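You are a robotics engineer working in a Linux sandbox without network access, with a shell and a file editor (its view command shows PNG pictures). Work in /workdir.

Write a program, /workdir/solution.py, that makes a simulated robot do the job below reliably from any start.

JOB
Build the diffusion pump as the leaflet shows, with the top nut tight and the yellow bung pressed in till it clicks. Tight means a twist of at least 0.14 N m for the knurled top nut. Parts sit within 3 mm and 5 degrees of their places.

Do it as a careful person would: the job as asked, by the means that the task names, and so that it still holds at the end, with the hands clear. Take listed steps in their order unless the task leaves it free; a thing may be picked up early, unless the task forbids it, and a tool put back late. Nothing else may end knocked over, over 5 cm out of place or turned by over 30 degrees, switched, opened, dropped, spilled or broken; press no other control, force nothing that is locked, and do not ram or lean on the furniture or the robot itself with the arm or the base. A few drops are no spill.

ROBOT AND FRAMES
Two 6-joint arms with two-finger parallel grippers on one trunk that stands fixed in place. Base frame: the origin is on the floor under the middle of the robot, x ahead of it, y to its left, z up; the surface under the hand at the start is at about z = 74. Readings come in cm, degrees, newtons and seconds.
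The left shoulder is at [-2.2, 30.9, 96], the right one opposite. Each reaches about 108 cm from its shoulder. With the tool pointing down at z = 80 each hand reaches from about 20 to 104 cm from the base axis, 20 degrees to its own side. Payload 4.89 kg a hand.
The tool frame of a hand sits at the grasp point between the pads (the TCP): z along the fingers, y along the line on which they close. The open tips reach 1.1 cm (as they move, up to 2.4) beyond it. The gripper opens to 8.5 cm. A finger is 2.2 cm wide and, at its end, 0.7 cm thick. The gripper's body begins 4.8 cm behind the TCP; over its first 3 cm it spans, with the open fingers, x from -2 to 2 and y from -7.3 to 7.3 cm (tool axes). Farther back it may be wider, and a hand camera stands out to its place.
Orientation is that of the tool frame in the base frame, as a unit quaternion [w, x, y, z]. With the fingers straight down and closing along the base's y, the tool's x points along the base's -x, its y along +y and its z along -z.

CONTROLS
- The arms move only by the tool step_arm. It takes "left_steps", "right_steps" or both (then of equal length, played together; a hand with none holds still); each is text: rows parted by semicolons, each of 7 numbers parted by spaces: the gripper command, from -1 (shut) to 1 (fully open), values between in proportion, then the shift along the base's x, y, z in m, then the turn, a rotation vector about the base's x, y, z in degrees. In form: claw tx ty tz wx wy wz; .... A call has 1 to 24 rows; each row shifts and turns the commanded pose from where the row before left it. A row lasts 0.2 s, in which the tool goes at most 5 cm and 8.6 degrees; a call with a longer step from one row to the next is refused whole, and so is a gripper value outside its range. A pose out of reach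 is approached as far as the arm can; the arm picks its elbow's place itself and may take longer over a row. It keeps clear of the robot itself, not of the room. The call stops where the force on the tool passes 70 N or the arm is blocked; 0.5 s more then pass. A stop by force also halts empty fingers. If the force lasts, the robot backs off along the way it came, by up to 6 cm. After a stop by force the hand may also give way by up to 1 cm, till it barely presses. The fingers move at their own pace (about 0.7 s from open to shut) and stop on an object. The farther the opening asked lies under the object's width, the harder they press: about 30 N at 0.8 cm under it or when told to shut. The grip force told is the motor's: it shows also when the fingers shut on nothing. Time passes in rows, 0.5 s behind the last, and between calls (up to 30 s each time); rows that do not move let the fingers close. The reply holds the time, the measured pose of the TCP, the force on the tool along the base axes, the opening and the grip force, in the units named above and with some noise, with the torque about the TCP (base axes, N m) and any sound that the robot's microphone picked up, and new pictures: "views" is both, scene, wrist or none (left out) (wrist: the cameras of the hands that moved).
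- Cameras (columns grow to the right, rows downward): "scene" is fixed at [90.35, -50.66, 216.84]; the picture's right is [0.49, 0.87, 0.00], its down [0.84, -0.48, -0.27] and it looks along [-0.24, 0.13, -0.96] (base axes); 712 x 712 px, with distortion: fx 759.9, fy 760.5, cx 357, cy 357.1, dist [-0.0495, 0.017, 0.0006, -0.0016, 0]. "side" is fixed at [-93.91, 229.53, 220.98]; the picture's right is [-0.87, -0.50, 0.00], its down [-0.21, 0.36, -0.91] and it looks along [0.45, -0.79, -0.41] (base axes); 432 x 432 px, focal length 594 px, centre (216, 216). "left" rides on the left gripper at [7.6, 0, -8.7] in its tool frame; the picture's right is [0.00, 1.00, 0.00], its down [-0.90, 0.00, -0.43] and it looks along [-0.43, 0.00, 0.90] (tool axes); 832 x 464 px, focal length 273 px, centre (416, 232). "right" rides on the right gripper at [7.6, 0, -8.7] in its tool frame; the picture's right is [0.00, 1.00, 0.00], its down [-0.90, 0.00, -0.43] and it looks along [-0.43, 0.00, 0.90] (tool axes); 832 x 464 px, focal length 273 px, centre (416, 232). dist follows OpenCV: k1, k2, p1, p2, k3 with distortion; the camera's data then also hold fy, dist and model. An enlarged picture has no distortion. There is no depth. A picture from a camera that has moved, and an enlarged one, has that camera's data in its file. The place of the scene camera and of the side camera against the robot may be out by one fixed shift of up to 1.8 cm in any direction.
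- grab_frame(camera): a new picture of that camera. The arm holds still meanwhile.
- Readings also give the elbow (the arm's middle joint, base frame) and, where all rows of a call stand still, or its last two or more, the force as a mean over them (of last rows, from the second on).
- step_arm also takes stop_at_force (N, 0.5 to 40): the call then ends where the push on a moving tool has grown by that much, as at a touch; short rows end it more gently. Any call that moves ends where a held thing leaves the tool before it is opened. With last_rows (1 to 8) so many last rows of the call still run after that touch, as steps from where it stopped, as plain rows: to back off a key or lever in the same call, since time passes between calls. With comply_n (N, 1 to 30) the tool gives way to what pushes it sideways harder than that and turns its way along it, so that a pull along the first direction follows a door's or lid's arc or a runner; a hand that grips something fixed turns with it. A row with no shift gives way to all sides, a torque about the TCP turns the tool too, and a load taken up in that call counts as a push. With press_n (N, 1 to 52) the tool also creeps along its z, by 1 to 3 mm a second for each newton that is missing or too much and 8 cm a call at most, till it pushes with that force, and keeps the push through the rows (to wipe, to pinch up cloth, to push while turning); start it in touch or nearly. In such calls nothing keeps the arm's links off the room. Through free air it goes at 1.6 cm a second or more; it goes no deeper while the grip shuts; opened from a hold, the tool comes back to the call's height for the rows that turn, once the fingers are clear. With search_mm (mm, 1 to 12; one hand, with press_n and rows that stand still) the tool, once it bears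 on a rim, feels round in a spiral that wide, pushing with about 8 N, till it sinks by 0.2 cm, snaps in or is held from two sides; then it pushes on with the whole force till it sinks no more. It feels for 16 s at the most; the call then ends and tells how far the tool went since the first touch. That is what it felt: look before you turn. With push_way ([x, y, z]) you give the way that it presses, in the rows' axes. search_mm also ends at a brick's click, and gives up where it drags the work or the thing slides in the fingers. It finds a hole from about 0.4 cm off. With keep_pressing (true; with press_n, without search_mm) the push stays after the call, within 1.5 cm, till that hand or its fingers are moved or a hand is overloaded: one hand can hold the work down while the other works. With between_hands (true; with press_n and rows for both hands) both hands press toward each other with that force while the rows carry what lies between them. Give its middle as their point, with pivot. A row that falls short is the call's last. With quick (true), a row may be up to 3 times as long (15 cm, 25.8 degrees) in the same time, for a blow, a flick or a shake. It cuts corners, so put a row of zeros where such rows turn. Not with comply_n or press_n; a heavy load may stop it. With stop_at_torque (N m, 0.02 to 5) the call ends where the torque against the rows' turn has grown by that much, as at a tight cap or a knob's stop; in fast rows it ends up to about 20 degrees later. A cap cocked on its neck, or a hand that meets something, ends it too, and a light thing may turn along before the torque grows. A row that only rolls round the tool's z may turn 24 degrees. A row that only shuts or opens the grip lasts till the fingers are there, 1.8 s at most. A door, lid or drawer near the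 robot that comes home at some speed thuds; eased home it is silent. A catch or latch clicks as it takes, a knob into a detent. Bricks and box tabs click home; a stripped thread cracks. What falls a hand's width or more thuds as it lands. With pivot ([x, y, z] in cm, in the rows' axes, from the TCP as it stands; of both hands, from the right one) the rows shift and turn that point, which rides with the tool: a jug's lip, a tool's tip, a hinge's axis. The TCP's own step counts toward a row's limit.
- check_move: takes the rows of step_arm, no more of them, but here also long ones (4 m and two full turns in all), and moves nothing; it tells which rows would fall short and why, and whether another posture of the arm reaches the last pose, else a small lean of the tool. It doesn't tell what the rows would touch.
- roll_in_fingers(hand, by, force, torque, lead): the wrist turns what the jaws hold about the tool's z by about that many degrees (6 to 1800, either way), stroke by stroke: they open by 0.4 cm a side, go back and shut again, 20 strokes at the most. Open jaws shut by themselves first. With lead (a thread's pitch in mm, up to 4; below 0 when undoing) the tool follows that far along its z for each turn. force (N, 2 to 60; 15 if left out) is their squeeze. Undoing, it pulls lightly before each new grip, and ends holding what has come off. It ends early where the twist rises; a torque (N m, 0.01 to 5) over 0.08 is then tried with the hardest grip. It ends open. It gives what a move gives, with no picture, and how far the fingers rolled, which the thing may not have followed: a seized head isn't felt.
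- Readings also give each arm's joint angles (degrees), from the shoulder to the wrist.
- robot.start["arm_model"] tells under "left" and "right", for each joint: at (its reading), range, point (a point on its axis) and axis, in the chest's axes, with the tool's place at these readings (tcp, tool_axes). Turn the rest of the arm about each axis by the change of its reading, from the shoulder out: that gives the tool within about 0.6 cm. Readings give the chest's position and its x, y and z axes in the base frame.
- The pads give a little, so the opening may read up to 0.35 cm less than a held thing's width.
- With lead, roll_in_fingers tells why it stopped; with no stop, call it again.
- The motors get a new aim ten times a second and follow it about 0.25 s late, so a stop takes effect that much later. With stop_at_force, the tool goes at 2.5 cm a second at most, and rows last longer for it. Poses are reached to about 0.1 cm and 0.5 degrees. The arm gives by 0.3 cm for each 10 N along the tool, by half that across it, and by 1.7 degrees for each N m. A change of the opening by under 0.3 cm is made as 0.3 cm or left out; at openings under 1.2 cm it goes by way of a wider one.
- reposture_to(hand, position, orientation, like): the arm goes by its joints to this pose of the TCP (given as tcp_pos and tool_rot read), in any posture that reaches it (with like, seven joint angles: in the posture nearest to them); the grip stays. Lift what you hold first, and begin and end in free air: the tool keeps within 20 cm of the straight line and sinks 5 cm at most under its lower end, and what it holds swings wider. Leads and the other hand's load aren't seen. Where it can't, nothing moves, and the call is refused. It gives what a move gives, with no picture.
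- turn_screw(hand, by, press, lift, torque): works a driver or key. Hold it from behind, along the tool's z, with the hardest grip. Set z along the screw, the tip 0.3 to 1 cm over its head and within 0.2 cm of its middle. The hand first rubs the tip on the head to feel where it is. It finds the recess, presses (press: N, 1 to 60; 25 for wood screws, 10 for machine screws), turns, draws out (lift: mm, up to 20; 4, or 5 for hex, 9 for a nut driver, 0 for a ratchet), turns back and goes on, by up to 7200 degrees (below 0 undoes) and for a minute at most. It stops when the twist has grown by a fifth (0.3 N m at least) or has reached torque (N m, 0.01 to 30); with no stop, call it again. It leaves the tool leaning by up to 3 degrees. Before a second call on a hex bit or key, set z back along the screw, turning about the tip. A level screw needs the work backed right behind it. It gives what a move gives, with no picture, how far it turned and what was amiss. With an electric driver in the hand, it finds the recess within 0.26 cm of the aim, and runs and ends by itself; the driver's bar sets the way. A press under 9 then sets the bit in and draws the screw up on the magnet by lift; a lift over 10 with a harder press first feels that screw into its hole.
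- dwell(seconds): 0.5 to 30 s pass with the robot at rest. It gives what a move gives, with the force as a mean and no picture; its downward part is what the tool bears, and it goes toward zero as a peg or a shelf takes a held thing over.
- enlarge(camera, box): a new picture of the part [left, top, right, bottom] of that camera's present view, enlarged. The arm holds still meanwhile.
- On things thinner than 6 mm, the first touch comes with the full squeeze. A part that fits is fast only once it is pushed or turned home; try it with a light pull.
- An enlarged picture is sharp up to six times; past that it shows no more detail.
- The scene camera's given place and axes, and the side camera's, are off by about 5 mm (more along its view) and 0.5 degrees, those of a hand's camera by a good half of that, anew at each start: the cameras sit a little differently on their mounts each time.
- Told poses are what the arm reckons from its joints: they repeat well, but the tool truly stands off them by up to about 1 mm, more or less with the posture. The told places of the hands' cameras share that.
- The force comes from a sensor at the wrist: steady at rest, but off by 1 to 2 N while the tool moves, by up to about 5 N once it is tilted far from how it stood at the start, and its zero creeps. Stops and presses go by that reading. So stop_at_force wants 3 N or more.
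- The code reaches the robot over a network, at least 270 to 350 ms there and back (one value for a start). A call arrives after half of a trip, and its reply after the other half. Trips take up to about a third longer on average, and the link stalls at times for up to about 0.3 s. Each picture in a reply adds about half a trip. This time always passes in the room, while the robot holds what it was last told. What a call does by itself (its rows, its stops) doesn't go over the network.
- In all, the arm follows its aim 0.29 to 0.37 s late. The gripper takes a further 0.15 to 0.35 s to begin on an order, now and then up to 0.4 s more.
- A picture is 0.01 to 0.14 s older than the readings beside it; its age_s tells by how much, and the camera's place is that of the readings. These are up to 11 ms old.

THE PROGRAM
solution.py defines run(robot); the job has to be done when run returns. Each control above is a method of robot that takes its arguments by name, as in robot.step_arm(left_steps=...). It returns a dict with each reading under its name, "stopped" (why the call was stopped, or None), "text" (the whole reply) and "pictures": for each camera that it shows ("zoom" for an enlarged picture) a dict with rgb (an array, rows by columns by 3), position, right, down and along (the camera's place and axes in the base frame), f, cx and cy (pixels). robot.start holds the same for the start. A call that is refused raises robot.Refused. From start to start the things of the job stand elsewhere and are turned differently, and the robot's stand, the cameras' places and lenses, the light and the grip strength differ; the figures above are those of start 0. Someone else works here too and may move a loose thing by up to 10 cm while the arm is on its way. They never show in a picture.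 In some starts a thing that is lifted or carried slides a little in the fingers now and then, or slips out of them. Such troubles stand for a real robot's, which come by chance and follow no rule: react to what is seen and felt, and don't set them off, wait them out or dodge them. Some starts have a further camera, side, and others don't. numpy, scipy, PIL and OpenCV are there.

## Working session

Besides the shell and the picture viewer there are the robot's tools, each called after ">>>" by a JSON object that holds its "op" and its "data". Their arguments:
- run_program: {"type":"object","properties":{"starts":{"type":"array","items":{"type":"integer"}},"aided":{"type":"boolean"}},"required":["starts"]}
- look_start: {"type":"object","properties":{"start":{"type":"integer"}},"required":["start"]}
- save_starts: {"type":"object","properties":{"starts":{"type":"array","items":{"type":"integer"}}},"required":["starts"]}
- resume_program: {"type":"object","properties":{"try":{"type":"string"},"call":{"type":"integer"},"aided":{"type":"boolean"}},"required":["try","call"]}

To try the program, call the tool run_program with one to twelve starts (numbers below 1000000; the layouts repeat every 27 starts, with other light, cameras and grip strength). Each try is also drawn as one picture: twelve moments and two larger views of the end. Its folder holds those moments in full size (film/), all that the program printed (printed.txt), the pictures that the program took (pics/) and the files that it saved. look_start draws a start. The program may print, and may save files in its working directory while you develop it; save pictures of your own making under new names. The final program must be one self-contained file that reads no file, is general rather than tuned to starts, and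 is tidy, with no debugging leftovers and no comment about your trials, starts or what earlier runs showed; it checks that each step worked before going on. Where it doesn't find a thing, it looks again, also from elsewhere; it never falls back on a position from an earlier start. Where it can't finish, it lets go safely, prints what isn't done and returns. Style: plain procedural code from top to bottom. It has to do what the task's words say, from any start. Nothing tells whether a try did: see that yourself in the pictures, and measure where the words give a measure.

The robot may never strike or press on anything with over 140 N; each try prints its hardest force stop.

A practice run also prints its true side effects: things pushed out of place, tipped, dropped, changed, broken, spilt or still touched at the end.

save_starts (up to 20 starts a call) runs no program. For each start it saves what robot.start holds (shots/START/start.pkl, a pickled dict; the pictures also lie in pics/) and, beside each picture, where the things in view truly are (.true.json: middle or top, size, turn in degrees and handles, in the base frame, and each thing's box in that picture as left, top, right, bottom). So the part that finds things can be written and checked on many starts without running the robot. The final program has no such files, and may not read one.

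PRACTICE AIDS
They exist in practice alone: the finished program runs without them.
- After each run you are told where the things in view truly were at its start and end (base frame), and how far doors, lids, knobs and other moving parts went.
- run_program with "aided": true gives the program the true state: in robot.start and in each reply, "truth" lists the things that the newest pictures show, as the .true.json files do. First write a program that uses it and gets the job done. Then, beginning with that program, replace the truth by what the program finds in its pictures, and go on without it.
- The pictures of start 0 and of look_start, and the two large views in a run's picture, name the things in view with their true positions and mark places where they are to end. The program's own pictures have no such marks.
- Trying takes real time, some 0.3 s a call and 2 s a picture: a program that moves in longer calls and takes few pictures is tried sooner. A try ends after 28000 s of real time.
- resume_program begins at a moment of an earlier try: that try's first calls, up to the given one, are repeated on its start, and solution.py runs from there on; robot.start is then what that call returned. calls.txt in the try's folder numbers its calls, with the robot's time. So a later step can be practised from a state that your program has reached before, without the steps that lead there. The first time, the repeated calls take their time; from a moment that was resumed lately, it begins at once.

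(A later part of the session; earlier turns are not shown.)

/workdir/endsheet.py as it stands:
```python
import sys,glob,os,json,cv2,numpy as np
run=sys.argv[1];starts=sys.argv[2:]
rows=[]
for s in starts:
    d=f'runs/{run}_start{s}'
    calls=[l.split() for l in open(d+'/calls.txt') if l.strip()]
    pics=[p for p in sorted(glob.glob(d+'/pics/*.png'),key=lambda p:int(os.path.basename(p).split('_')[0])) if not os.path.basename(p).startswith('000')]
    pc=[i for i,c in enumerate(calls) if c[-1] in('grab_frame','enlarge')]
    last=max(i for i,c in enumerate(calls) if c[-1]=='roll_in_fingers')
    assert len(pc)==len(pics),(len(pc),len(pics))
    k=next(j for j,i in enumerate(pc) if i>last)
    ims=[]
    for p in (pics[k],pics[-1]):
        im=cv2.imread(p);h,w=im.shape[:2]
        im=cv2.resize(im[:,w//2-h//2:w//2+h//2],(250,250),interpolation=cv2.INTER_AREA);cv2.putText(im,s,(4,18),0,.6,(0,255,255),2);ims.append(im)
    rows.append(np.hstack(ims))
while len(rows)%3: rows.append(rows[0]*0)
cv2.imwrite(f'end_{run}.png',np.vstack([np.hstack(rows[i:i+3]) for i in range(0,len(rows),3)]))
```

View /workdir/end_033.png

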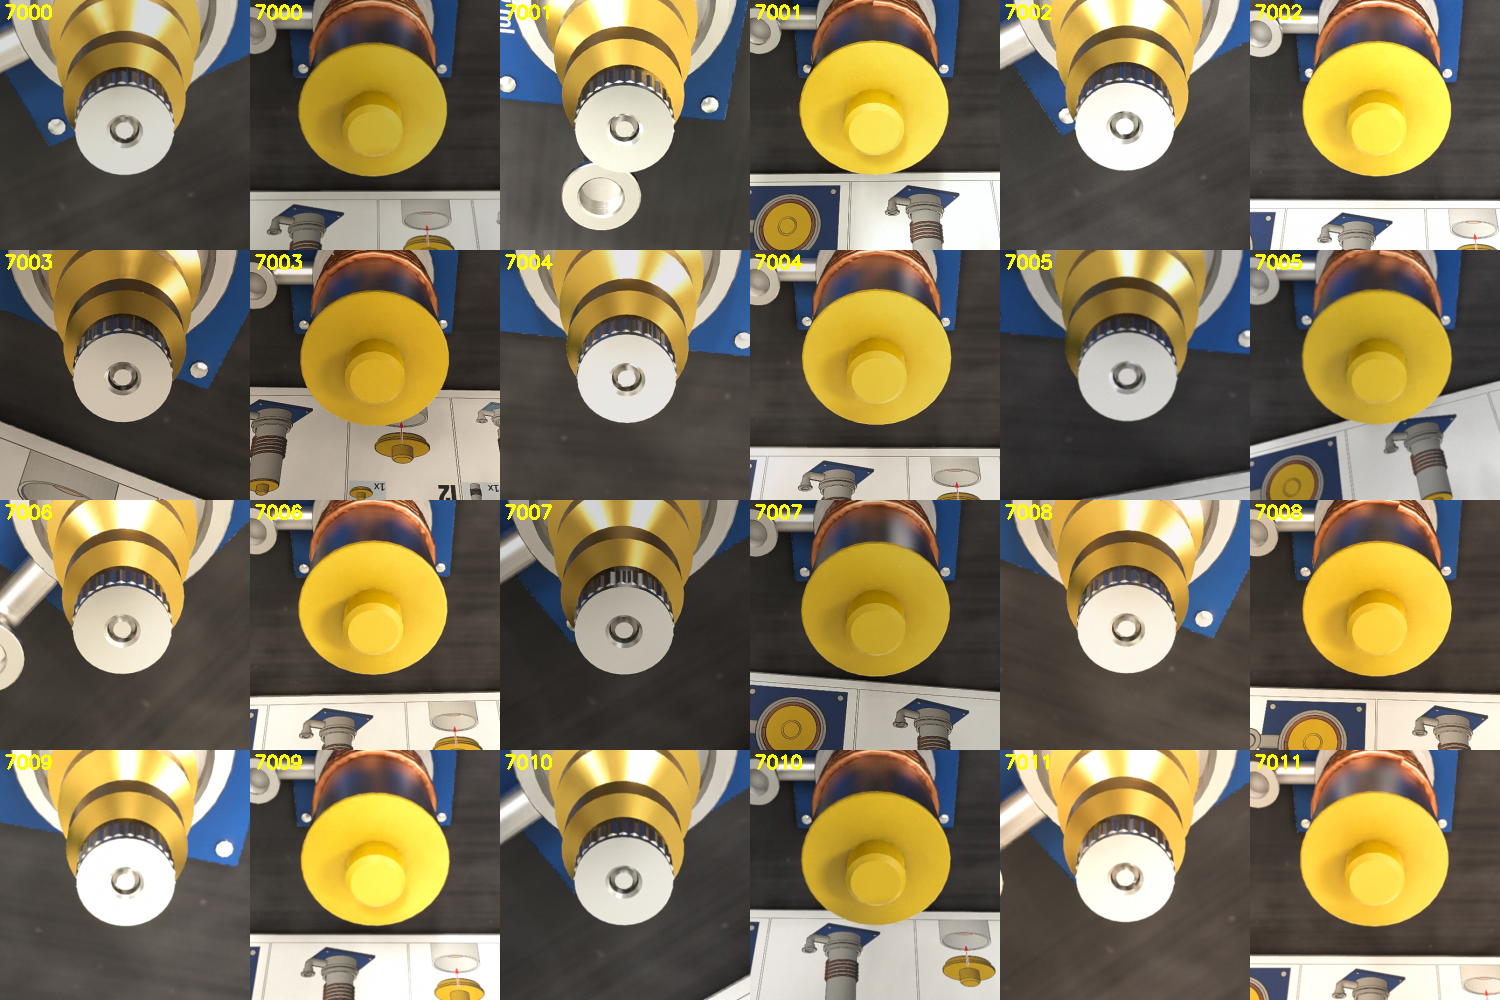

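>>> {"op": "run_program", "data": {"starts": [7012,7013,7014,7015,7016,7017,7018,7019,7020,7021,7022,7023]}}

```text
start 7012: the program ran to its end; ended at 878 s after 352 calls; force stops 0; side effects: none; picture: runs/034_start7012/film.png
truly, at the start (base frame, cm): splash plate middle [77.4, -0.4, 74.4], turned -139.0 degrees; large chimney middle [95.1, -8.7, 75.2], turned -9.0 degrees; large jet skirt middle [72.8, -47.6, 74.7], turned 122.0 degrees; medium chimney middle [92.1, -24.7, 75.1], turned -152.0 degrees; medium jet skirt middle [83.1, -51.4, 74.7], turned -118.0 degrees; small chimney middle [87.4, -8.5, 75.0], turned -58.0 degrees; small jet skirt middle [76.6, -28.4, 74.7], turned 30.0 degrees; copper cold cap middle [95.2, -57.5, 74.8], turned 46.0 degrees; pump barrel middle [76.5, -17.1, 80.2], turned 88.0 degrees; knurled top nut middle [68.3, -54.9, 74.6], turned -49.0 degrees; inlet bung middle [70.8, -36.6, 75.2], turned -50.0 degrees; cap middle [26.7, -69.5, 92.7], turned -171.0 degrees; lab bottle middle [26.7, -69.5, 86.6], turned -171.0 degrees
truly, at the end (base frame, cm): splash plate middle [86.6, -36.0, 77.8], turned -141.0 degrees; large chimney middle [86.6, -36.0, 79.5], turned 127.0 degrees; large jet skirt middle [86.6, -36.0, 80.5], turned 121.0 degrees; medium chimney middle [86.6, -36.0, 82.4], turned -168.0 degrees; medium jet skirt middle [86.6, -36.0, 83.3], turned -152.0 degrees; small chimney middle [86.6, -35.9, 85.1], turned -128.0 degrees; small jet skirt middle [86.6, -36.0, 85.9], turned 137.0 degrees; copper cold cap middle [86.5, -36.0, 87.5], turned 8.0 degrees; pump barrel middle [86.7, -36.0, 83.6], turned 88.0 degrees; knurled top nut middle [86.6, -36.0, 87.3], turned -70.0 degrees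; inlet bung middle [86.7, -36.0, 90.3], turned -50.0 degrees; cap middle [26.7, -69.5, 92.7], turned -171.0 degrees
splash plate: the fingers shut to 0.0 cm, which is not its width
splash plate: in place
large chimney: in place
large skirt: in place
medium chimney: in place
medium skirt: in place
small chimney: in place
small skirt: in place
top nut: in place
cold cap: in place
barrel: in place
bung: in place

start 7013: the program ran to its end; ended at 833 s after 322 calls; force stops 0; side effects: none; picture: runs/034_start7013/film.png
truly, at the start (base frame, cm): splash plate middle [59.0, -19.0, 74.4], turned -132.0 degrees; large chimney middle [59.0, -1.3, 75.2], turned 143.0 degrees; large jet skirt middle [57.1, -46.4, 74.7], turned 2.0 degrees; medium chimney middle [77.0, -32.9, 75.1], turned 110.0 degrees; medium jet skirt middle [57.3, -30.4, 74.7], turned -87.0 degrees; small chimney middle [75.6, -0.2, 75.0], turned -9.0 degrees; small jet skirt middle [54.9, -64.4, 74.7], turned -130.0 degrees; copper cold cap middle [76.3, -41.6, 74.8], turned -29.0 degrees; pump barrel middle [71.0, -10.2, 80.2], turned -70.0 degrees; knurled top nut middle [90.8, -60.3, 74.6], turned -30.0 degrees; inlet bung middle [66.5, -69.4, 75.2], turned -79.0 degrees; cap middle [6.7, -64.5, 92.7], turned -171.0 degrees; lab bottle middle [6.7, -64.5, 86.6], turned -171.0 degrees
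truly, at the end (base frame, cm): splash plate middle [66.6, -30.9, 77.8], turned -141.0 degrees; large chimney middle [66.6, -31.0, 79.5], turned 147.0 degrees; large jet skirt middle [66.6, -31.0, 80.5], turned 3.0 degrees; medium chimney middle [66.6, -31.0, 82.4], turned 105.0 degrees; medium jet skirt middle [66.6, -31.0, 83.3], turned -87.0 degrees; small chimney middle [66.6, -31.0, 85.1], turned -17.0 degrees; small jet skirt middle [66.6, -30.9, 85.9], turned 18.0 degrees; copper cold cap middle [66.6, -31.0, 87.5], turned -29.0 degrees; pump barrel middle [66.6, -31.0, 83.6], turned -70.0 degrees; inlet bung middle [66.6, -31.0, 90.3], turned -79.0 degrees
splash plate: in place
large chimney: in place
large skirt: in place
medium chimney: in place
medium skirt: in place
small chimney: in place
small skirt: in place
top nut: in place
cold cap: in place
barrel: in place
bung: in place

start 7014: the program ran to its end; ended at 1004 s after 405 calls; force stops 0; side effects: none; picture: runs/034_start7014/film.png
truly, at the start (base frame, cm): splash plate middle [70.0, -5.5, 74.4], turned -52.0 degrees; large chimney middle [85.2, -27.3, 75.2], turned -42.0 degrees; large jet skirt middle [73.9, -66.9, 74.7], turned 27.0 degrees; medium chimney middle [94.1, 1.1, 75.1], turned 178.0 degrees; medium jet skirt middle [69.5, -48.9, 74.7], turned 78.0 degrees; small chimney middle [83.4, -1.4, 75.0], turned -139.0 degrees; small jet skirt middle [100.3, -57.8, 74.7], turned 154.0 degrees; copper cold cap middle [53.6, -54.3, 74.8], turned 54.0 degrees; pump barrel middle [57.9, -25.7, 80.2], turned 154.0 degrees; knurled top nut middle [96.5, -63.0, 74.6], turned -27.0 degrees; inlet bung middle [65.2, -36.9, 75.2], turned 123.0 degrees; cap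 middle [16.7, -64.5, 92.7], turned -171.0 degrees; lab bottle middle [16.7, -64.5, 86.6], turned -171.0 degrees; lab beaker middle [4.8, -64.5, 84.5], turned -178.0 degrees
truly, at the end (base frame, cm): splash plate middle [76.6, -31.0, 77.8], turned -49.0 degrees; large chimney middle [76.7, -31.0, 79.5], turned -50.0 degrees; large jet skirt middle [76.7, -31.0, 80.5], turned 28.0 degrees; medium chimney middle [76.7, -31.0, 82.4], turned 178.0 degrees; medium jet skirt middle [76.6, -31.0, 83.3], turned 76.0 degrees; small chimney middle [76.6, -30.9, 85.1], turned -144.0 degrees; copper cold cap middle [76.6, -30.9, 87.5], turned 46.0 degrees; pump barrel middle [76.6, -31.0, 83.6], turned 154.0 degrees; knurled top nut middle [76.6, -31.0, 87.3], turned -87.0 degrees; inlet bung middle [76.6, -31.0, 90.3], turned 123.0 degrees; cap middle [16.7, -64.5, 92.7], turned -171.0 degrees
splash plate: in place
large chimney: the fingers shut to 0.0 cm, which is not its width
large chimney: in place
large skirt: in place
medium chimney: in place
medium skirt: in place
small chimney: the small chimney slipped out of the fingers
small chimney: in place
small skirt: in place
top nut: in place
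cold cap: in place
barrel: in place
bung: in place

start 7015: the program ran to its end; ended at 918 s after 357 calls; force stops 0; side effects: none; picture: runs/034_start7015/film.png
truly, at the start (base frame, cm): splash plate middle [74.3, -18.5, 74.4], turned -6.0 degrees; large chimney middle [74.9, -29.5, 75.2], turned -77.0 degrees; large jet skirt middle [94.0, -52.0, 74.7], turned 179.0 degrees; medium chimney middle [92.2, -19.1, 75.1], turned -153.0 degrees; medium jet skirt middle [77.5, -48.7, 74.7], turned -135.0 degrees; small chimney middle [94.3, -3.1, 75.0], turned 91.0 degrees; small jet skirt middle [92.2, -58.5, 74.7], turned 111.0 degrees; copper cold cap middle [88.7, -65.2, 74.8], turned 2.0 degrees; pump barrel middle [80.0, -1.6, 80.2], turned -102.0 degrees; knurled top nut middle [76.8, -38.7, 74.6], turned -74.0 degrees; inlet bung middle [87.2, -42.1, 75.2], turned -172.0 degrees; cap middle [26.7, -64.5, 92.7], turned -171.0 degrees; lab bottle middle [26.7, -64.5, 86.6], turned -171.0 degrees; lab beaker middle [14.8, -64.5, 84.5], turned -178.0 degrees; lab beaker middle [5.0, -64.8, 84.5], turned 176.0 degrees
truly, at the end (base frame, cm): splash plate middle [86.6, -31.0, 77.8], turned -9.0 degrees; large chimney middle [86.6, -30.9, 79.5], turned -77.0 degrees; large jet skirt middle [86.6, -30.9, 80.5], turned 180.0 degrees; medium chimney middle [86.6, -30.9, 82.4], turned -152.0 degrees; medium jet skirt middle [86.6, -30.9, 83.3], turned -135.0 degrees; small chimney middle [86.7, -30.9, 85.1], turned 84.0 degrees; small jet skirt middle [86.6, -30.9, 85.9], turned 110.0 degrees; copper cold cap middle [86.5, -30.9, 87.5], turned 10.0 degrees; pump barrel middle [86.6, -30.9, 83.6], turned -101.0 degrees; knurled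 top nut middle [86.6, -31.0, 87.3], turned -122.0 degrees; inlet bung middle [86.6, -30.9, 90.3], turned 92.0 degrees; cap middle [26.7, -64.5, 92.7], turned -171.0 degrees; lab bottle middle [26.7, -64.5, 86.6], turned -171.0 degrees
splash plate: in place
large chimney: in place
large skirt: the fingers shut to 0.0 cm, which is not its width
large skirt: in place
medium chimney: in place
medium skirt: in place
small chimney: in place
small skirt: in place
top nut: in place
cold cap: in place
barrel: in place
bung: in place

start 7016: the program ran to its end; ended at 716 s after 272 calls; force stops 0; side effects: none; picture: runs/034_start7016/film.png
truly, at the start (base frame, cm): splash plate middle [69.8, 8.8, 74.4], turned -81.0 degrees; large chimney middle [75.7, -24.0, 75.2], turned -69.0 degrees; large jet skirt middle [57.5, -17.6, 74.7], turned 10.0 degrees; medium chimney middle [48.3, -25.7, 75.1], turned 12.0 degrees; medium jet skirt middle [73.8, -44.6, 74.7], turned 115.0 degrees; small chimney middle [78.9, -17.2, 75.0], turned 106.0 degrees; small jet skirt middle [67.4, -57.4, 74.7], turned -163.0 degrees; copper cold cap middle [61.7, -62.6, 74.8], turned -165.0 degrees; pump barrel middle [50.6, -34.1, 80.2], turned 29.0 degrees; knurled top nut middle [81.1, -62.4, 74.6], turned 174.0 degrees; inlet bung middle [75.7, -34.7, 75.2], turned 108.0 degrees
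truly, at the end (base frame, cm): splash plate middle [66.6, -31.0, 77.8], turned -81.0 degrees; large chimney middle [66.6, -31.0, 79.5], turned -77.0 degrees; large jet skirt middle [66.6, -31.0, 80.5], turned 13.0 degrees; medium chimney middle [66.6, -31.0, 82.4], turned -47.0 degrees; medium jet skirt middle [66.7, -31.0, 83.3], turned 114.0 degrees; small chimney middle [66.6, -31.0, 85.1], turned 106.0 degrees; small jet skirt middle [66.6, -31.0, 85.9], turned -164.0 degrees; copper cold cap middle [66.5, -31.0, 87.5], turned -166.0 degrees; pump barrel middle [66.6, -30.9, 83.6], turned 28.0 degrees; knurled top nut middle [66.6, -31.0, 87.3], turned 135.0 degrees; inlet bung middle [66.6, -30.9, 90.3], turned 86.0 degrees
splash plate: in place
large chimney: in place
large skirt: in place
medium chimney: in place
medium skirt: in place
small chimney: in place
small skirt: in place
top nut: in place
cold cap: in place
barrel: in place
bung: in place

start 7017: the program ran to its end; ended at 900 s after 362 calls; force stops 0; side effects: none; picture: runs/034_start7017/film.png
truly, at the start (base frame, cm): splash plate middle [74.7, -15.7, 74.4], turned 130.0 degrees; large chimney middle [72.2, -7.7, 75.2], turned -66.0 degrees; large jet skirt middle [75.5, -59.6, 74.7], turned -21.0 degrees; medium chimney middle [66.5, -15.4, 75.1], turned -171.0 degrees; medium jet skirt middle [67.6, -41.1, 74.7], turned -90.0 degrees; small chimney middle [84.6, -27.5, 75.0], turned 162.0 degrees; small jet skirt middle [58.8, -37.5, 74.7], turned -159.0 degrees; copper cold cap middle [86.6, -40.1, 74.8], turned 28.0 degrees; pump barrel middle [83.0, -15.5, 80.2], turned 96.0 degrees; knurled top nut middle [64.3, -24.9, 74.6], turned -119.0 degrees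; inlet bung middle [90.7, -60.8, 75.2], turned 114.0 degrees
truly, at the end (base frame, cm): splash plate middle [76.6, -31.0, 77.8], turned -98.0 degrees; large chimney middle [76.6, -30.9, 79.5], turned -71.0 degrees; large jet skirt middle [76.6, -30.9, 80.5], turned -15.0 degrees; medium chimney middle [76.7, -31.0, 82.4], turned 178.0 degrees; medium jet skirt middle [76.6, -30.9, 83.3], turned -89.0 degrees; small chimney middle [76.7, -31.0, 85.1], turned 170.0 degrees; small jet skirt middle [76.6, -31.0, 85.9], turned -160.0 degrees; copper cold cap middle [76.5, -30.9, 87.5], turned 22.0 degrees; pump barrel middle [76.7, -31.0, 83.6], turned 103.0 degrees; knurled top nut middle [76.6, -31.0, 87.3], turned -162.0 degrees; inlet bung middle [76.7, -31.0, 90.3], turned 114.0 degrees
splash plate: in place
large chimney: in place
large skirt: the large skirt slipped out of the fingers
large skirt: in place
medium chimney: in place
medium skirt: in place
small chimney: in place
small skirt: in place
top nut: in place
cold cap: the cold cap slipped out of the fingers
cold cap: in place
barrel: the arm was stopped: stopped in row 4 (right hand): the held thing left the tool; the commanded pose is now the measured one
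barrel: the barrel slipped out of the fingers
barrel: the arm was stopped: stopped in row 4 (right hand): the held thing left the tool; the commanded pose is now the measured one
barrel: the barrel slipped out of the fingers
barrel: in place
bung: in place

start 7018: the program ran to its end; ended at 840 s after 331 calls; force stops 0; side effects: none; picture: runs/034_start7018/film.png
truly, at the start (base frame, cm): splash plate middle [82.6, -12.9, 74.4], turned -82.0 degrees; large chimney middle [77.8, 2.1, 75.2], turned 71.0 degrees; large jet skirt middle [83.4, -41.3, 74.7], turned 59.0 degrees; medium chimney middle [80.6, -5.6, 75.1], turned -118.0 degrees; medium jet skirt middle [71.3, -55.1, 74.7], turned -87.0 degrees; small chimney middle [63.4, -10.8, 75.0], turned 95.0 degrees; small jet skirt middle [68.8, -16.2, 74.7], turned -146.0 degrees; copper cold cap middle [79.4, -70.9, 74.8], turned -129.0 degrees; pump barrel middle [65.2, -29.1, 80.2], turned 122.0 degrees; knurled top nut middle [76.8, -60.7, 74.6], turned 11.0 degrees; inlet bung middle [72.4, -44.1, 75.2], turned -132.0 degrees; cap middle [16.7, -64.5, 92.7], turned -171.0 degrees; lab bottle middle [16.7, -64.5, 86.6], turned -171.0 degrees
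truly, at the end (base frame, cm): splash plate middle [76.6, -31.0, 77.8], turned -78.0 degrees; large chimney middle [76.6, -30.9, 79.5], turned 75.0 degrees; large jet skirt middle [76.6, -31.0, 80.5], turned 76.0 degrees; medium chimney middle [76.7, -31.0, 82.4], turned -118.0 degrees; medium jet skirt middle [76.6, -31.0, 83.3], turned -147.0 degrees; small chimney middle [76.6, -30.9, 85.1], turned 95.0 degrees; small jet skirt middle [76.6, -30.9, 85.9], turned -146.0 degrees; copper cold cap middle [76.5, -30.9, 87.5], turned -130.0 degrees; pump barrel middle [76.6, -31.0, 83.6], turned 122.0 degrees; knurled top nut middle [76.6, -31.0, 87.3], turned -24.0 degrees; inlet bung middle [76.6, -31.0, 90.3], turned -140.0 degrees
splash plate: in place
large chimney: in place
large skirt: in place
medium chimney: in place
medium skirt: in place
small chimney: in place
small skirt: in place
top nut: in place
cold cap: in place
barrel: in place
bung: in place

start 7019: the program ran to its end; ended at 836 s after 314 calls; force stops 0; side effects: none; picture: runs/034_start7019/film.png
truly, at the start (base frame, cm): splash plate middle [88.6, -3.2, 74.4], turned 15.0 degrees; large chimney middle [80.0, -22.8, 75.2], turned 94.0 degrees; large jet skirt middle [49.2, -26.4, 74.7], turned -175.0 degrees; medium chimney middle [79.0, -2.9, 75.1], turned -122.0 degrees; medium jet skirt middle [59.1, -42.4, 74.7], turned -37.0 degrees; small chimney middle [82.4, -9.7, 75.0], turned 6.0 degrees; small jet skirt middle [62.6, -28.9, 74.7], turned -109.0 degrees; copper cold cap middle [75.5, -51.8, 74.8], turned 160.0 degrees; pump barrel middle [59.2, -6.5, 80.2], turned -110.0 degrees; knurled top nut middle [54.9, -31.3, 74.6], turned 145.0 degrees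; inlet bung middle [69.4, -44.6, 75.2], turned 80.0 degrees
truly, at the end (base frame, cm): splash plate middle [71.7, -31.0, 77.8], turned 8.0 degrees; large chimney middle [71.6, -30.9, 79.5], turned 96.0 degrees; large jet skirt middle [71.6, -30.9, 80.5], turned -174.0 degrees; medium chimney middle [71.6, -31.0, 82.4], turned -122.0 degrees; medium jet skirt middle [71.6, -31.0, 83.3], turned -37.0 degrees; small chimney middle [71.6, -31.0, 85.1], turned 5.0 degrees; small jet skirt middle [71.6, -31.0, 85.9], turned -110.0 degrees; copper cold cap middle [71.7, -30.9, 87.5], turned 160.0 degrees; pump barrel middle [71.7, -31.0, 83.6], turned -110.0 degrees; knurled top nut middle [71.6, -31.0, 87.3], turned 103.0 degrees; inlet bung middle [71.7, -31.0, 90.3], turned 42.0 degrees
splash plate: the splash plate slipped out of the fingers
splash plate: in place
large chimney: in place
large skirt: in place
medium chimney: in place
medium skirt: in place
small chimney: in place
small skirt: in place
top nut: in place
cold cap: in place
barrel: in place
bung: in place

start 7020: the program ran to its end; ended at 894 s after 345 calls; force stops 0; side effects: none; picture: runs/034_start7020/film.png
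truly, at the start (base frame, cm): splash plate middle [41.5, -14.3, 74.4], turned -28.0 degrees; large chimney middle [53.2, -31.1, 75.2], turned -137.0 degrees; large jet skirt middle [84.9, -68.6, 74.7], turned -70.0 degrees; medium chimney middle [60.9, -17.4, 75.1], turned 132.0 degrees; medium jet skirt middle [77.8, -60.0, 74.7], turned -1.0 degrees; small chimney middle [51.7, -17.4, 75.0], turned 76.0 degrees; small jet skirt middle [70.5, -41.7, 74.7], turned -50.0 degrees; copper cold cap middle [76.6, -36.6, 74.8], turned -46.0 degrees; pump barrel middle [69.3, -3.8, 80.2], turned -135.0 degrees; knurled top nut middle [57.9, -38.4, 74.6], turned 116.0 degrees; inlet bung middle [60.0, -52.5, 75.2], turned -130.0 degrees; cap middle [6.7, -64.5, 92.7], turned -171.0 degrees; lab bottle middle [6.7, -64.5, 86.6], turned -171.0 degrees
truly, at the end (base frame, cm): splash plate middle [66.6, -31.0, 77.8], turned -24.0 degrees; large chimney middle [66.6, -31.0, 79.5], turned -144.0 degrees; large jet skirt middle [66.6, -31.0, 80.5], turned -74.0 degrees; medium chimney middle [66.6, -31.0, 82.4], turned 132.0 degrees; medium jet skirt middle [66.6, -31.0, 83.3], turned -1.0 degrees; small chimney middle [66.6, -31.0, 85.1], turned -40.0 degrees; small jet skirt middle [66.6, -30.9, 85.9], turned -6.0 degrees; copper cold cap middle [66.6, -30.9, 87.5], turned -46.0 degrees; pump barrel middle [66.5, -30.9, 83.6], turned -135.0 degrees; knurled top nut middle [66.6, -31.0, 87.3], turned 83.0 degrees; inlet bung middle [66.5, -30.9, 90.3], turned -127.0 degrees
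splash plate: in place
large chimney: in place
large skirt: in place
medium chimney: in place
medium skirt: in place
small chimney: the small chimney slipped out of the fingers
small chimney: in place
small skirt: in place
top nut: in place
cold cap: in place
barrel: in place
bung: in place

start 7021: the program ran to its end; ended at 800 s after 314 calls; force stops 0; side effects: none; picture: runs/034_start7021/film.png
truly, at the start (base frame, cm): splash plate middle [77.9, -2.3, 74.4], turned 65.0 degrees; large chimney middle [50.8, -27.1, 75.2], turned 12.0 degrees; large jet skirt middle [63.7, -45.9, 74.7], turned -16.0 degrees; medium chimney middle [68.3, -6.7, 75.1], turned 163.0 degrees; medium jet skirt middle [79.7, -48.8, 74.7], turned -47.0 degrees; small chimney middle [62.6, -2.9, 75.0], turned 103.0 degrees; small jet skirt middle [65.5, -54.1, 74.7], turned -63.0 degrees; copper cold cap middle [81.2, -69.4, 74.8], turned -46.0 degrees; pump barrel middle [67.5, -17.6, 80.2], turned -167.0 degrees; knurled top nut middle [52.9, -45.1, 74.6], turned 170.0 degrees; inlet bung middle [80.7, -37.6, 75.2], turned 142.0 degrees; cap middle [11.7, -64.5, 92.7], turned -171.0 degrees; lab bottle middle [11.7, -64.5, 86.6], turned -171.0 degrees
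truly, at the end (base frame, cm): splash plate middle [71.7, -31.0, 77.8], turned 72.0 degrees; large chimney middle [71.7, -31.0, 79.5], turned 8.0 degrees; large jet skirt middle [71.7, -31.0, 80.5], turned -14.0 degrees; medium chimney middle [71.6, -31.0, 82.4], turned 147.0 degrees; medium jet skirt middle [71.7, -31.0, 83.3], turned -47.0 degrees; small chimney middle [71.6, -31.0, 85.1], turned 104.0 degrees; small jet skirt middle [71.7, -31.0, 85.9], turned -63.0 degrees; copper cold cap middle [71.6, -30.9, 87.5], turned -46.0 degrees; pump barrel middle [71.6, -31.0, 83.6], turned -167.0 degrees; knurled top nut middle [71.6, -31.0, 87.3], turned 160.0 degrees; inlet bung middle [71.6, -31.0, 90.3], turned 135.0 degrees
splash plate: in place
large chimney: in place
large skirt: in place
medium chimney: in place
medium skirt: in place
small chimney: in place
small skirt: in place
top nut: the top nut slipped out of the fingers
top nut: in place
cold cap: in place
barrel: the barrel slipped out of the fingers
barrel: in place
bung: in place

start 7022: the program ran to its end; ended at 784 s after 301 calls; force stops 0; side effects: none; picture: runs/034_start7022/film.png
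truly, at the start (base frame, cm): splash plate middle [73.4, -40.9, 74.4], turned -3.0 degrees; large chimney middle [57.1, -19.4, 75.2], turned -104.0 degrees; large jet skirt middle [64.1, -47.2, 74.7], turned -164.0 degrees; medium chimney middle [55.5, -27.7, 75.1], turned 99.0 degrees; medium jet skirt middle [63.6, -73.2, 74.7], turned -107.0 degrees; small chimney middle [67.2, 5.1, 75.0], turned 85.0 degrees; small jet skirt middle [76.6, -28.3, 74.7], turned 68.0 degrees; copper cold cap middle [87.4, -57.6, 74.8], turned 152.0 degrees; pump barrel middle [50.5, -1.2, 80.2], turned 35.0 degrees; knurled top nut middle [49.8, -30.3, 74.6], turned -130.0 degrees; inlet bung middle [57.3, -57.3, 75.2], turned -20.0 degrees
truly, at the end (base frame, cm): splash plate middle [66.6, -30.9, 77.8], turned 19.0 degrees; large chimney middle [66.7, -31.0, 79.5], turned -111.0 degrees; large jet skirt middle [66.6, -31.0, 80.5], turned -179.0 degrees; medium chimney middle [66.6, -31.0, 82.4], turned 100.0 degrees; medium jet skirt middle [66.6, -31.0, 83.3], turned -69.0 degrees; small chimney middle [66.6, -31.0, 85.1], turned 84.0 degrees; copper cold cap middle [66.6, -31.0, 87.5], turned -147.0 degrees; pump barrel middle [66.6, -31.0, 83.6], turned 35.0 degrees; knurled top nut middle [66.6, -31.0, 87.3], turned -180.0 degrees; inlet bung middle [66.6, -31.0, 90.3], turned -20.0 degrees
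splash plate: in place
large chimney: in place
large skirt: in place
medium chimney: in place
medium skirt: in place
small chimney: in place
small skirt: in place
top nut: in place
cold cap: in place
barrel: in place
bung: in place

start 7023: the program ran to its end; ended at 881 s after 347 calls; force stops 0; side effects: none; picture: runs/034_start7023/film.png
truly, at the start (base frame, cm): splash plate middle [76.6, 8.9, 74.4], turned -168.0 degrees; large chimney middle [80.1, -13.9, 75.2], turned -26.0 degrees; large jet skirt middle [85.2, -35.9, 74.7], turned 144.0 degrees; medium chimney middle [66.9, -19.5, 75.1], turned -105.0 degrees; medium jet skirt middle [72.6, -59.0, 74.7], turned -168.0 degrees; small chimney middle [69.4, -7.2, 75.0], turned 28.0 degrees; small jet skirt middle [71.6, -66.5, 74.7], turned 177.0 degrees; copper cold cap middle [86.8, -69.8, 74.8], turned -90.0 degrees; pump barrel middle [65.2, -39.9, 80.2], turned 121.0 degrees; knurled top nut middle [86.4, -43.3, 74.6], turned -19.0 degrees; inlet bung middle [63.3, -55.5, 75.2], turned -96.0 degrees; cap middle [16.7, -64.5, 92.7], turned -171.0 degrees; lab bottle middle [16.7, -64.5, 86.6], turned -171.0 degrees; lab beaker middle [4.8, -64.5, 84.5], turned -178.0 degrees
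truly, at the end (base frame, cm): splash plate middle [76.6, -30.9, 77.8], turned -162.0 degrees; large chimney middle [76.6, -31.0, 79.5], turned -30.0 degrees; large jet skirt middle [76.6, -31.0, 80.5], turned 138.0 degrees; medium chimney middle [76.6, -30.9, 82.4], turned -106.0 degrees; medium jet skirt middle [76.6, -30.9, 83.3], turned -175.0 degrees; small chimney middle [76.7, -31.0, 85.1], turned 29.0 degrees; small jet skirt middle [76.6, -31.0, 85.9], turned 139.0 degrees; copper cold cap middle [76.6, -30.9, 87.5], turned -90.0 degrees; pump barrel middle [76.6, -31.0, 83.6], turned 122.0 degrees; knurled top nut middle [76.6, -31.0, 87.3], turned -56.0 degrees; inlet bung middle [76.6, -31.0, 90.3], turned 42.0 degrees; cap middle [16.7, -64.5, 92.7], turned -171.0 degrees
splash plate: in place
large chimney: in place
large skirt: the large skirt slipped out of the fingers
large skirt: in place
medium chimney: in place
medium skirt: in place
small chimney: in place
small skirt: in place
top nut: in place
cold cap: in place
barrel: in place
bung: the bung slipped out of the fingers
bung: in place
```

```bash
cd /workdir && python3 endsheet.py 034 7012 7013 7014 7015 7016 7017 7018 7019 7020 7021 7022 7023
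```

```text
(no output)
```

View /workdir/end_034.png

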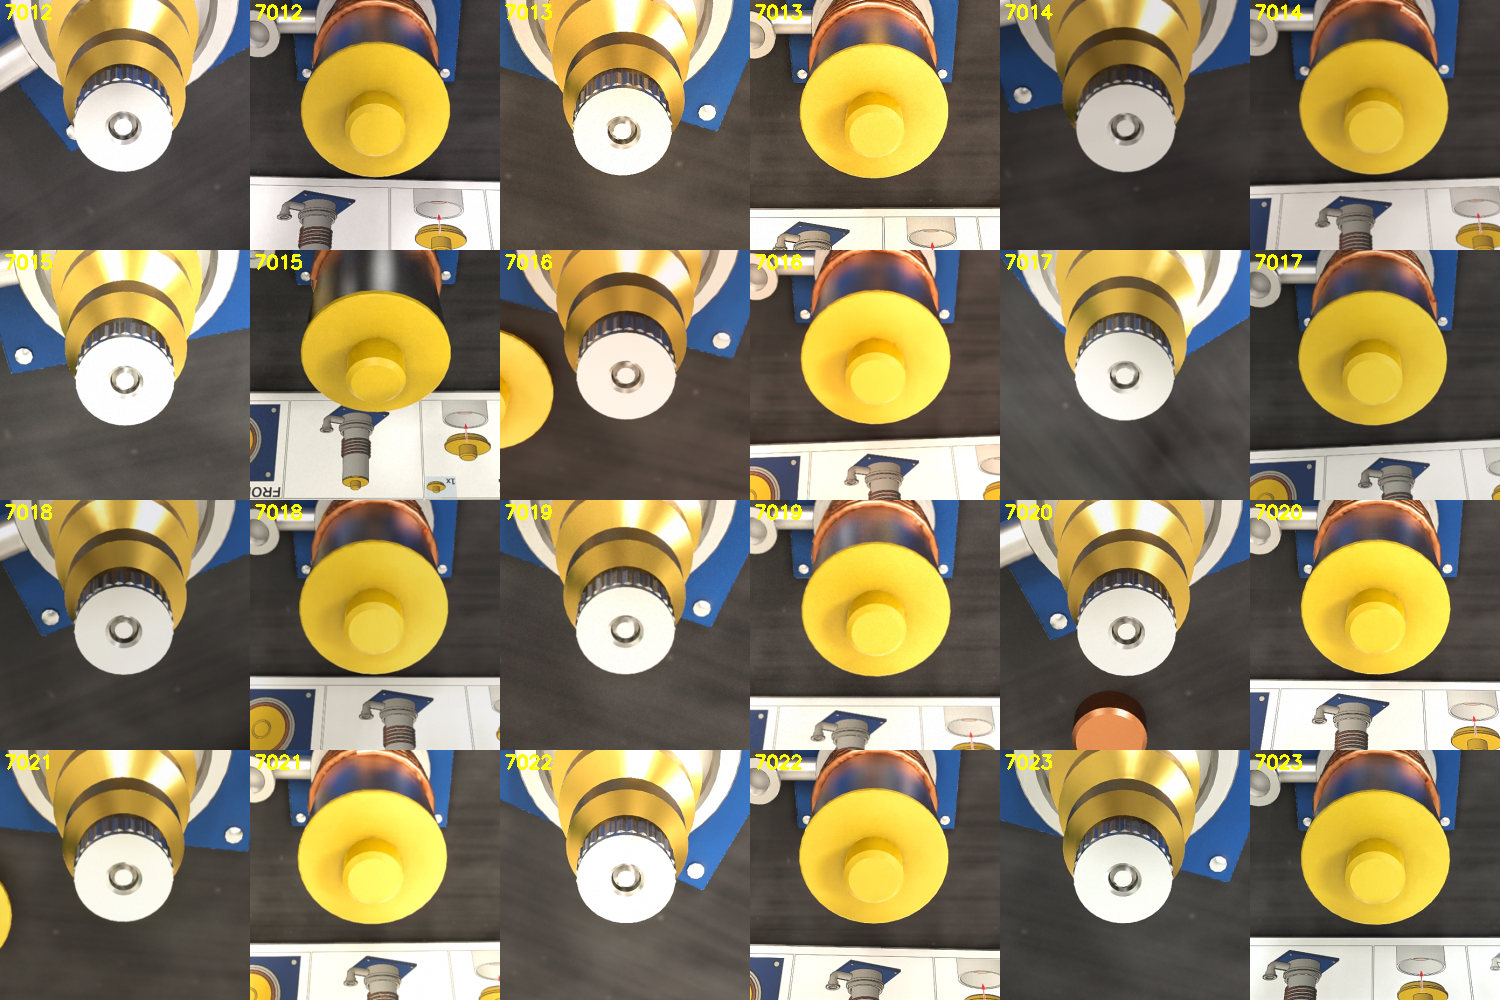

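View /workdir/runs/034_start7017/film.png

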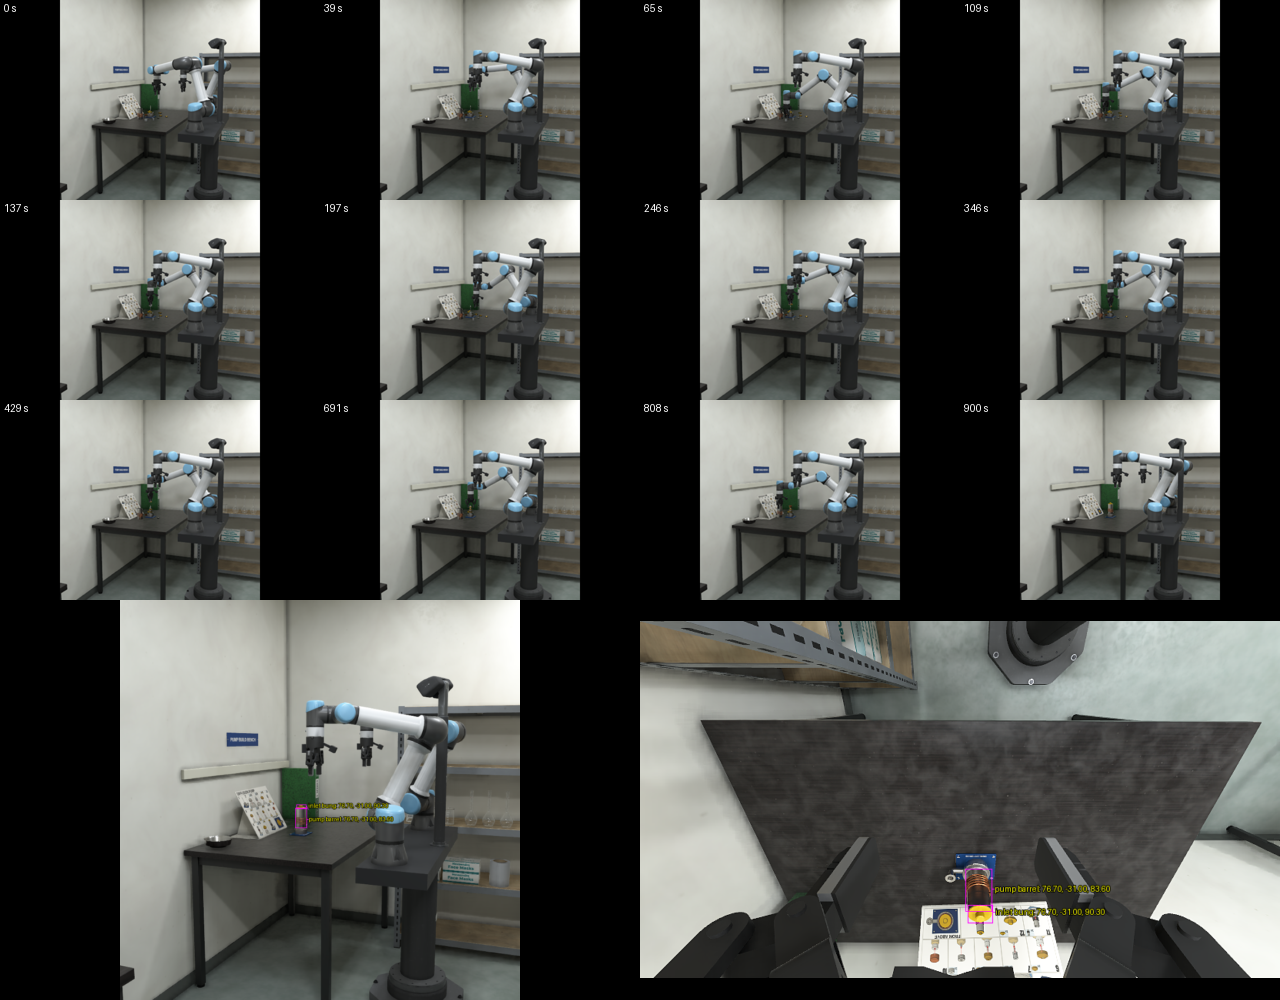

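>>> {"op": "run_program", "data": {"starts": [7024,7025,7026]}}

```text
start 7024: the program ran to its end; ended at 770 s after 305 calls; force stops 0; side effects: none; picture: runs/035_start7024/film.png
truly, at the start (base frame, cm): splash plate middle [73.9, -11.5, 74.4], turned 129.0 degrees; large chimney middle [80.3, 0.6, 75.2], turned 160.0 degrees; large jet skirt middle [76.3, -59.5, 74.7], turned -142.0 degrees; medium chimney middle [57.7, -37.4, 75.1], turned -93.0 degrees; medium jet skirt middle [79.0, -72.2, 74.7], turned 109.0 degrees; small chimney middle [64.8, -17.2, 75.0], turned 13.0 degrees; small jet skirt middle [66.9, -47.6, 74.7], turned 91.0 degrees; copper cold cap middle [78.6, -44.7, 74.8], turned -114.0 degrees; pump barrel middle [56.6, -5.2, 80.2], turned 107.0 degrees; knurled top nut middle [60.2, -57.0, 74.6], turned -7.0 degrees; inlet bung middle [64.6, -39.2, 75.2], turned 108.0 degrees
truly, at the end (base frame, cm): splash plate middle [71.6, -31.0, 77.8], turned 133.0 degrees; large chimney middle [71.6, -31.0, 79.5], turned 158.0 degrees; large jet skirt middle [71.7, -31.0, 80.5], turned -138.0 degrees; medium chimney middle [71.6, -30.9, 82.4], turned -93.0 degrees; medium jet skirt middle [71.7, -30.9, 83.3], turned 109.0 degrees; small chimney middle [71.6, -31.0, 85.1], turned 13.0 degrees; small jet skirt middle [71.6, -31.0, 85.9], turned 91.0 degrees; copper cold cap middle [71.6, -30.9, 87.5], turned -114.0 degrees; pump barrel middle [71.6, -31.0, 83.6], turned 107.0 degrees; knurled top nut middle [71.6, -31.0, 87.3], turned -51.0 degrees; inlet bung middle [71.6, -31.0, 90.3], turned 100.0 degrees
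splash plate: in place
large chimney: in place
large skirt: in place
medium chimney: in place
medium skirt: in place
small chimney: in place
small skirt: in place
top nut: in place
cold cap: in place
barrel: the fingers shut to 0.0 cm, which is not its width
barrel: in place
bung: in place

start 7025: the program ran to its end; ended at 706 s after 274 calls; force stops 0; side effects: none; picture: runs/035_start7025/film.png
truly, at the start (base frame, cm): splash plate middle [59.7, -9.1, 74.4], turned -153.0 degrees; large chimney middle [76.8, -17.2, 75.2], turned 128.0 degrees; large jet skirt middle [66.9, -21.5, 74.7], turned 167.0 degrees; medium chimney middle [53.5, -28.0, 75.1], turned -95.0 degrees; medium jet skirt middle [80.9, -57.4, 74.7], turned -78.0 degrees; small chimney middle [83.2, -16.9, 75.0], turned -61.0 degrees; small jet skirt middle [60.5, -43.4, 74.7], turned -138.0 degrees; copper cold cap middle [81.0, -70.6, 74.8], turned -36.0 degrees; pump barrel middle [79.8, -28.8, 80.2], turned -156.0 degrees; knurled top nut middle [73.8, -56.6, 74.6], turned 87.0 degrees; inlet bung middle [81.8, -44.4, 75.2], turned -159.0 degrees; cap middle [11.7, -69.5, 92.7], turned -171.0 degrees
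truly, at the end (base frame, cm): splash plate middle [71.6, -36.0, 77.8], turned -154.0 degrees; large chimney middle [71.6, -35.9, 79.5], turned 128.0 degrees; large jet skirt middle [71.6, -36.0, 80.5], turned 164.0 degrees; medium chimney middle [71.6, -35.9, 82.4], turned -95.0 degrees; medium jet skirt middle [71.6, -35.9, 83.3], turned -78.0 degrees; small chimney middle [71.6, -35.9, 85.1], turned -62.0 degrees; small jet skirt middle [71.6, -35.9, 85.9], turned -137.0 degrees; copper cold cap middle [71.6, -36.0, 87.5], turned -36.0 degrees; pump barrel middle [71.6, -36.0, 83.6], turned -156.0 degrees; knurled top nut middle [71.6, -36.0, 87.3], turned 38.0 degrees; inlet bung middle [71.6, -36.0, 90.3], turned -159.0 degrees
splash plate: in place
large chimney: in place
large skirt: in place
medium chimney: in place
medium skirt: in place
small chimney: in place
small skirt: in place
top nut: in place
cold cap: in place
barrel: in place
bung: in place

start 7026: the program ran to its end; ended at 831 s after 330 calls; force stops 0; side effects: none; picture: runs/035_start7026/film.png
truly, at the start (base frame, cm): splash plate middle [48.2, -15.7, 74.4], turned 131.0 degrees; large chimney middle [61.3, 5.4, 75.2], turned -90.0 degrees; large jet skirt middle [46.0, -54.2, 74.7], turned -143.0 degrees; medium chimney middle [73.3, -42.1, 75.1], turned 99.0 degrees; medium jet skirt middle [76.0, -53.1, 74.7], turned -34.0 degrees; small chimney middle [56.8, -43.2, 75.0], turned 24.0 degrees; small jet skirt middle [92.4, -54.8, 74.7], turned 83.0 degrees; copper cold cap middle [68.3, -42.9, 74.8], turned -2.0 degrees; pump barrel middle [55.0, -24.6, 80.2], turned -8.0 degrees; knurled top nut middle [80.8, -58.9, 74.6], turned 1.0 degrees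; inlet bung middle [63.8, -54.0, 75.2], turned -8.0 degrees; cap middle [6.7, -64.5, 92.7], turned -171.0 degrees; lab bottle middle [6.7, -64.5, 86.6], turned -171.0 degrees
truly, at the end (base frame, cm): splash plate middle [66.6, -31.0, 77.8], turned 133.0 degrees; large chimney middle [66.6, -31.0, 79.5], turned -107.0 degrees; large jet skirt middle [66.6, -31.0, 80.5], turned -151.0 degrees; medium chimney middle [66.6, -31.0, 82.4], turned 100.0 degrees; medium jet skirt middle [66.6, -30.9, 83.3], turned -34.0 degrees; small chimney middle [66.6, -31.0, 85.1], turned 24.0 degrees; copper cold cap middle [66.6, -31.0, 87.5], turned 51.0 degrees; pump barrel middle [66.6, -31.0, 83.6], turned -8.0 degrees; knurled top nut middle [66.6, -31.0, 87.3], turned -41.0 degrees; inlet bung middle [66.6, -31.0, 90.3], turned -8.0 degrees
splash plate: in place
large chimney: the fingers shut to 0.0 cm, which is not its width
large chimney: in place
large skirt: in place
medium chimney: in place
medium skirt: in place
small chimney: in place
small skirt: in place
top nut: in place
cold cap: in place
barrel: in place
bung: in place
```

```bash
cd /workdir && python3 endsheet.py 035 7024 7025 7026 && md5sum solution.py runs/03[345]_start70{00,12,26}/solution.py 2>/dev/null; echo slips $(cat runs/03[345]_start*/printed.txt | grep -c 'slipped out'); echo empty $(cat runs/03[345]_start*/printed.txt | grep -c 'fingers shut to'); cat runs/03[345]_start*/printed.txt | grep -v ': in place' | sed 's/^[a-z ]*: //' | sort | uniq -c; grep -c ': in place' runs/03[345]_start*/printed.txt | cut -d: -f2 | sort | uniq -c; grep -l 'slipped out' runs/03[345]_start*/printed.txt | wc -l; grep -nE 'open\(|truth|pickle|imwrite|np\.load' solution.py
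```

```text
2710baaf81903d109b88bce62f35b1fa  solution.py
2710baaf81903d109b88bce62f35b1fa  runs/033_start7000/solution.py
2710baaf81903d109b88bce62f35b1fa  runs/034_start7012/solution.py
2710baaf81903d109b88bce62f35b1fa  runs/035_start7026/solution.py
slips 17
empty 9
      1 no hand can get at it
      2 the arm was stopped: stopped in row 4 (right hand): the held thing left the tool; the commanded pose is now the measured one
      1 the arm was stopped: stopped in row 6 (right hand): the held thing left the tool; the commanded pose is now the measured one
      6 the barrel slipped out of the fingers
      1 the bung slipped out of the fingers
      1 the cold cap slipped out of the fingers
      9 the fingers shut to 0.0 cm, which is not its width
      2 the large skirt slipped out of the fingers
      1 the medium chimney slipped out of the fingers
      2 the small chimney slipped out of the fingers
      2 the small skirt slipped out of the fingers
      1 the splash plate slipped out of the fingers
      1 the top nut slipped out of the fingers
     27 11
9
```

View /workdir/end_035.png

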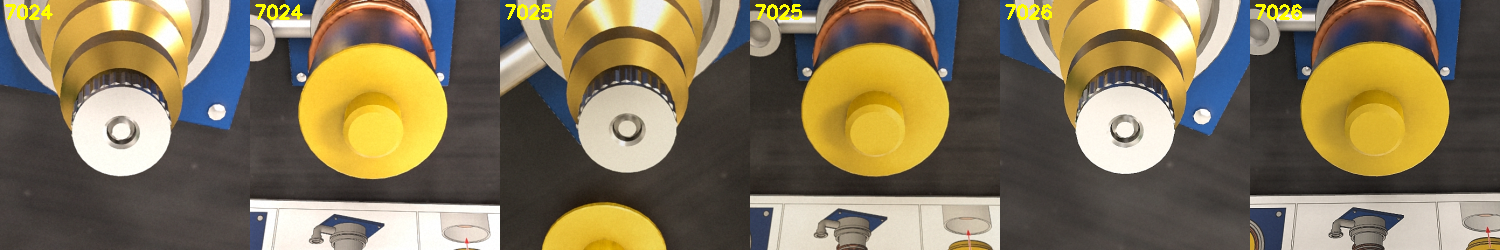

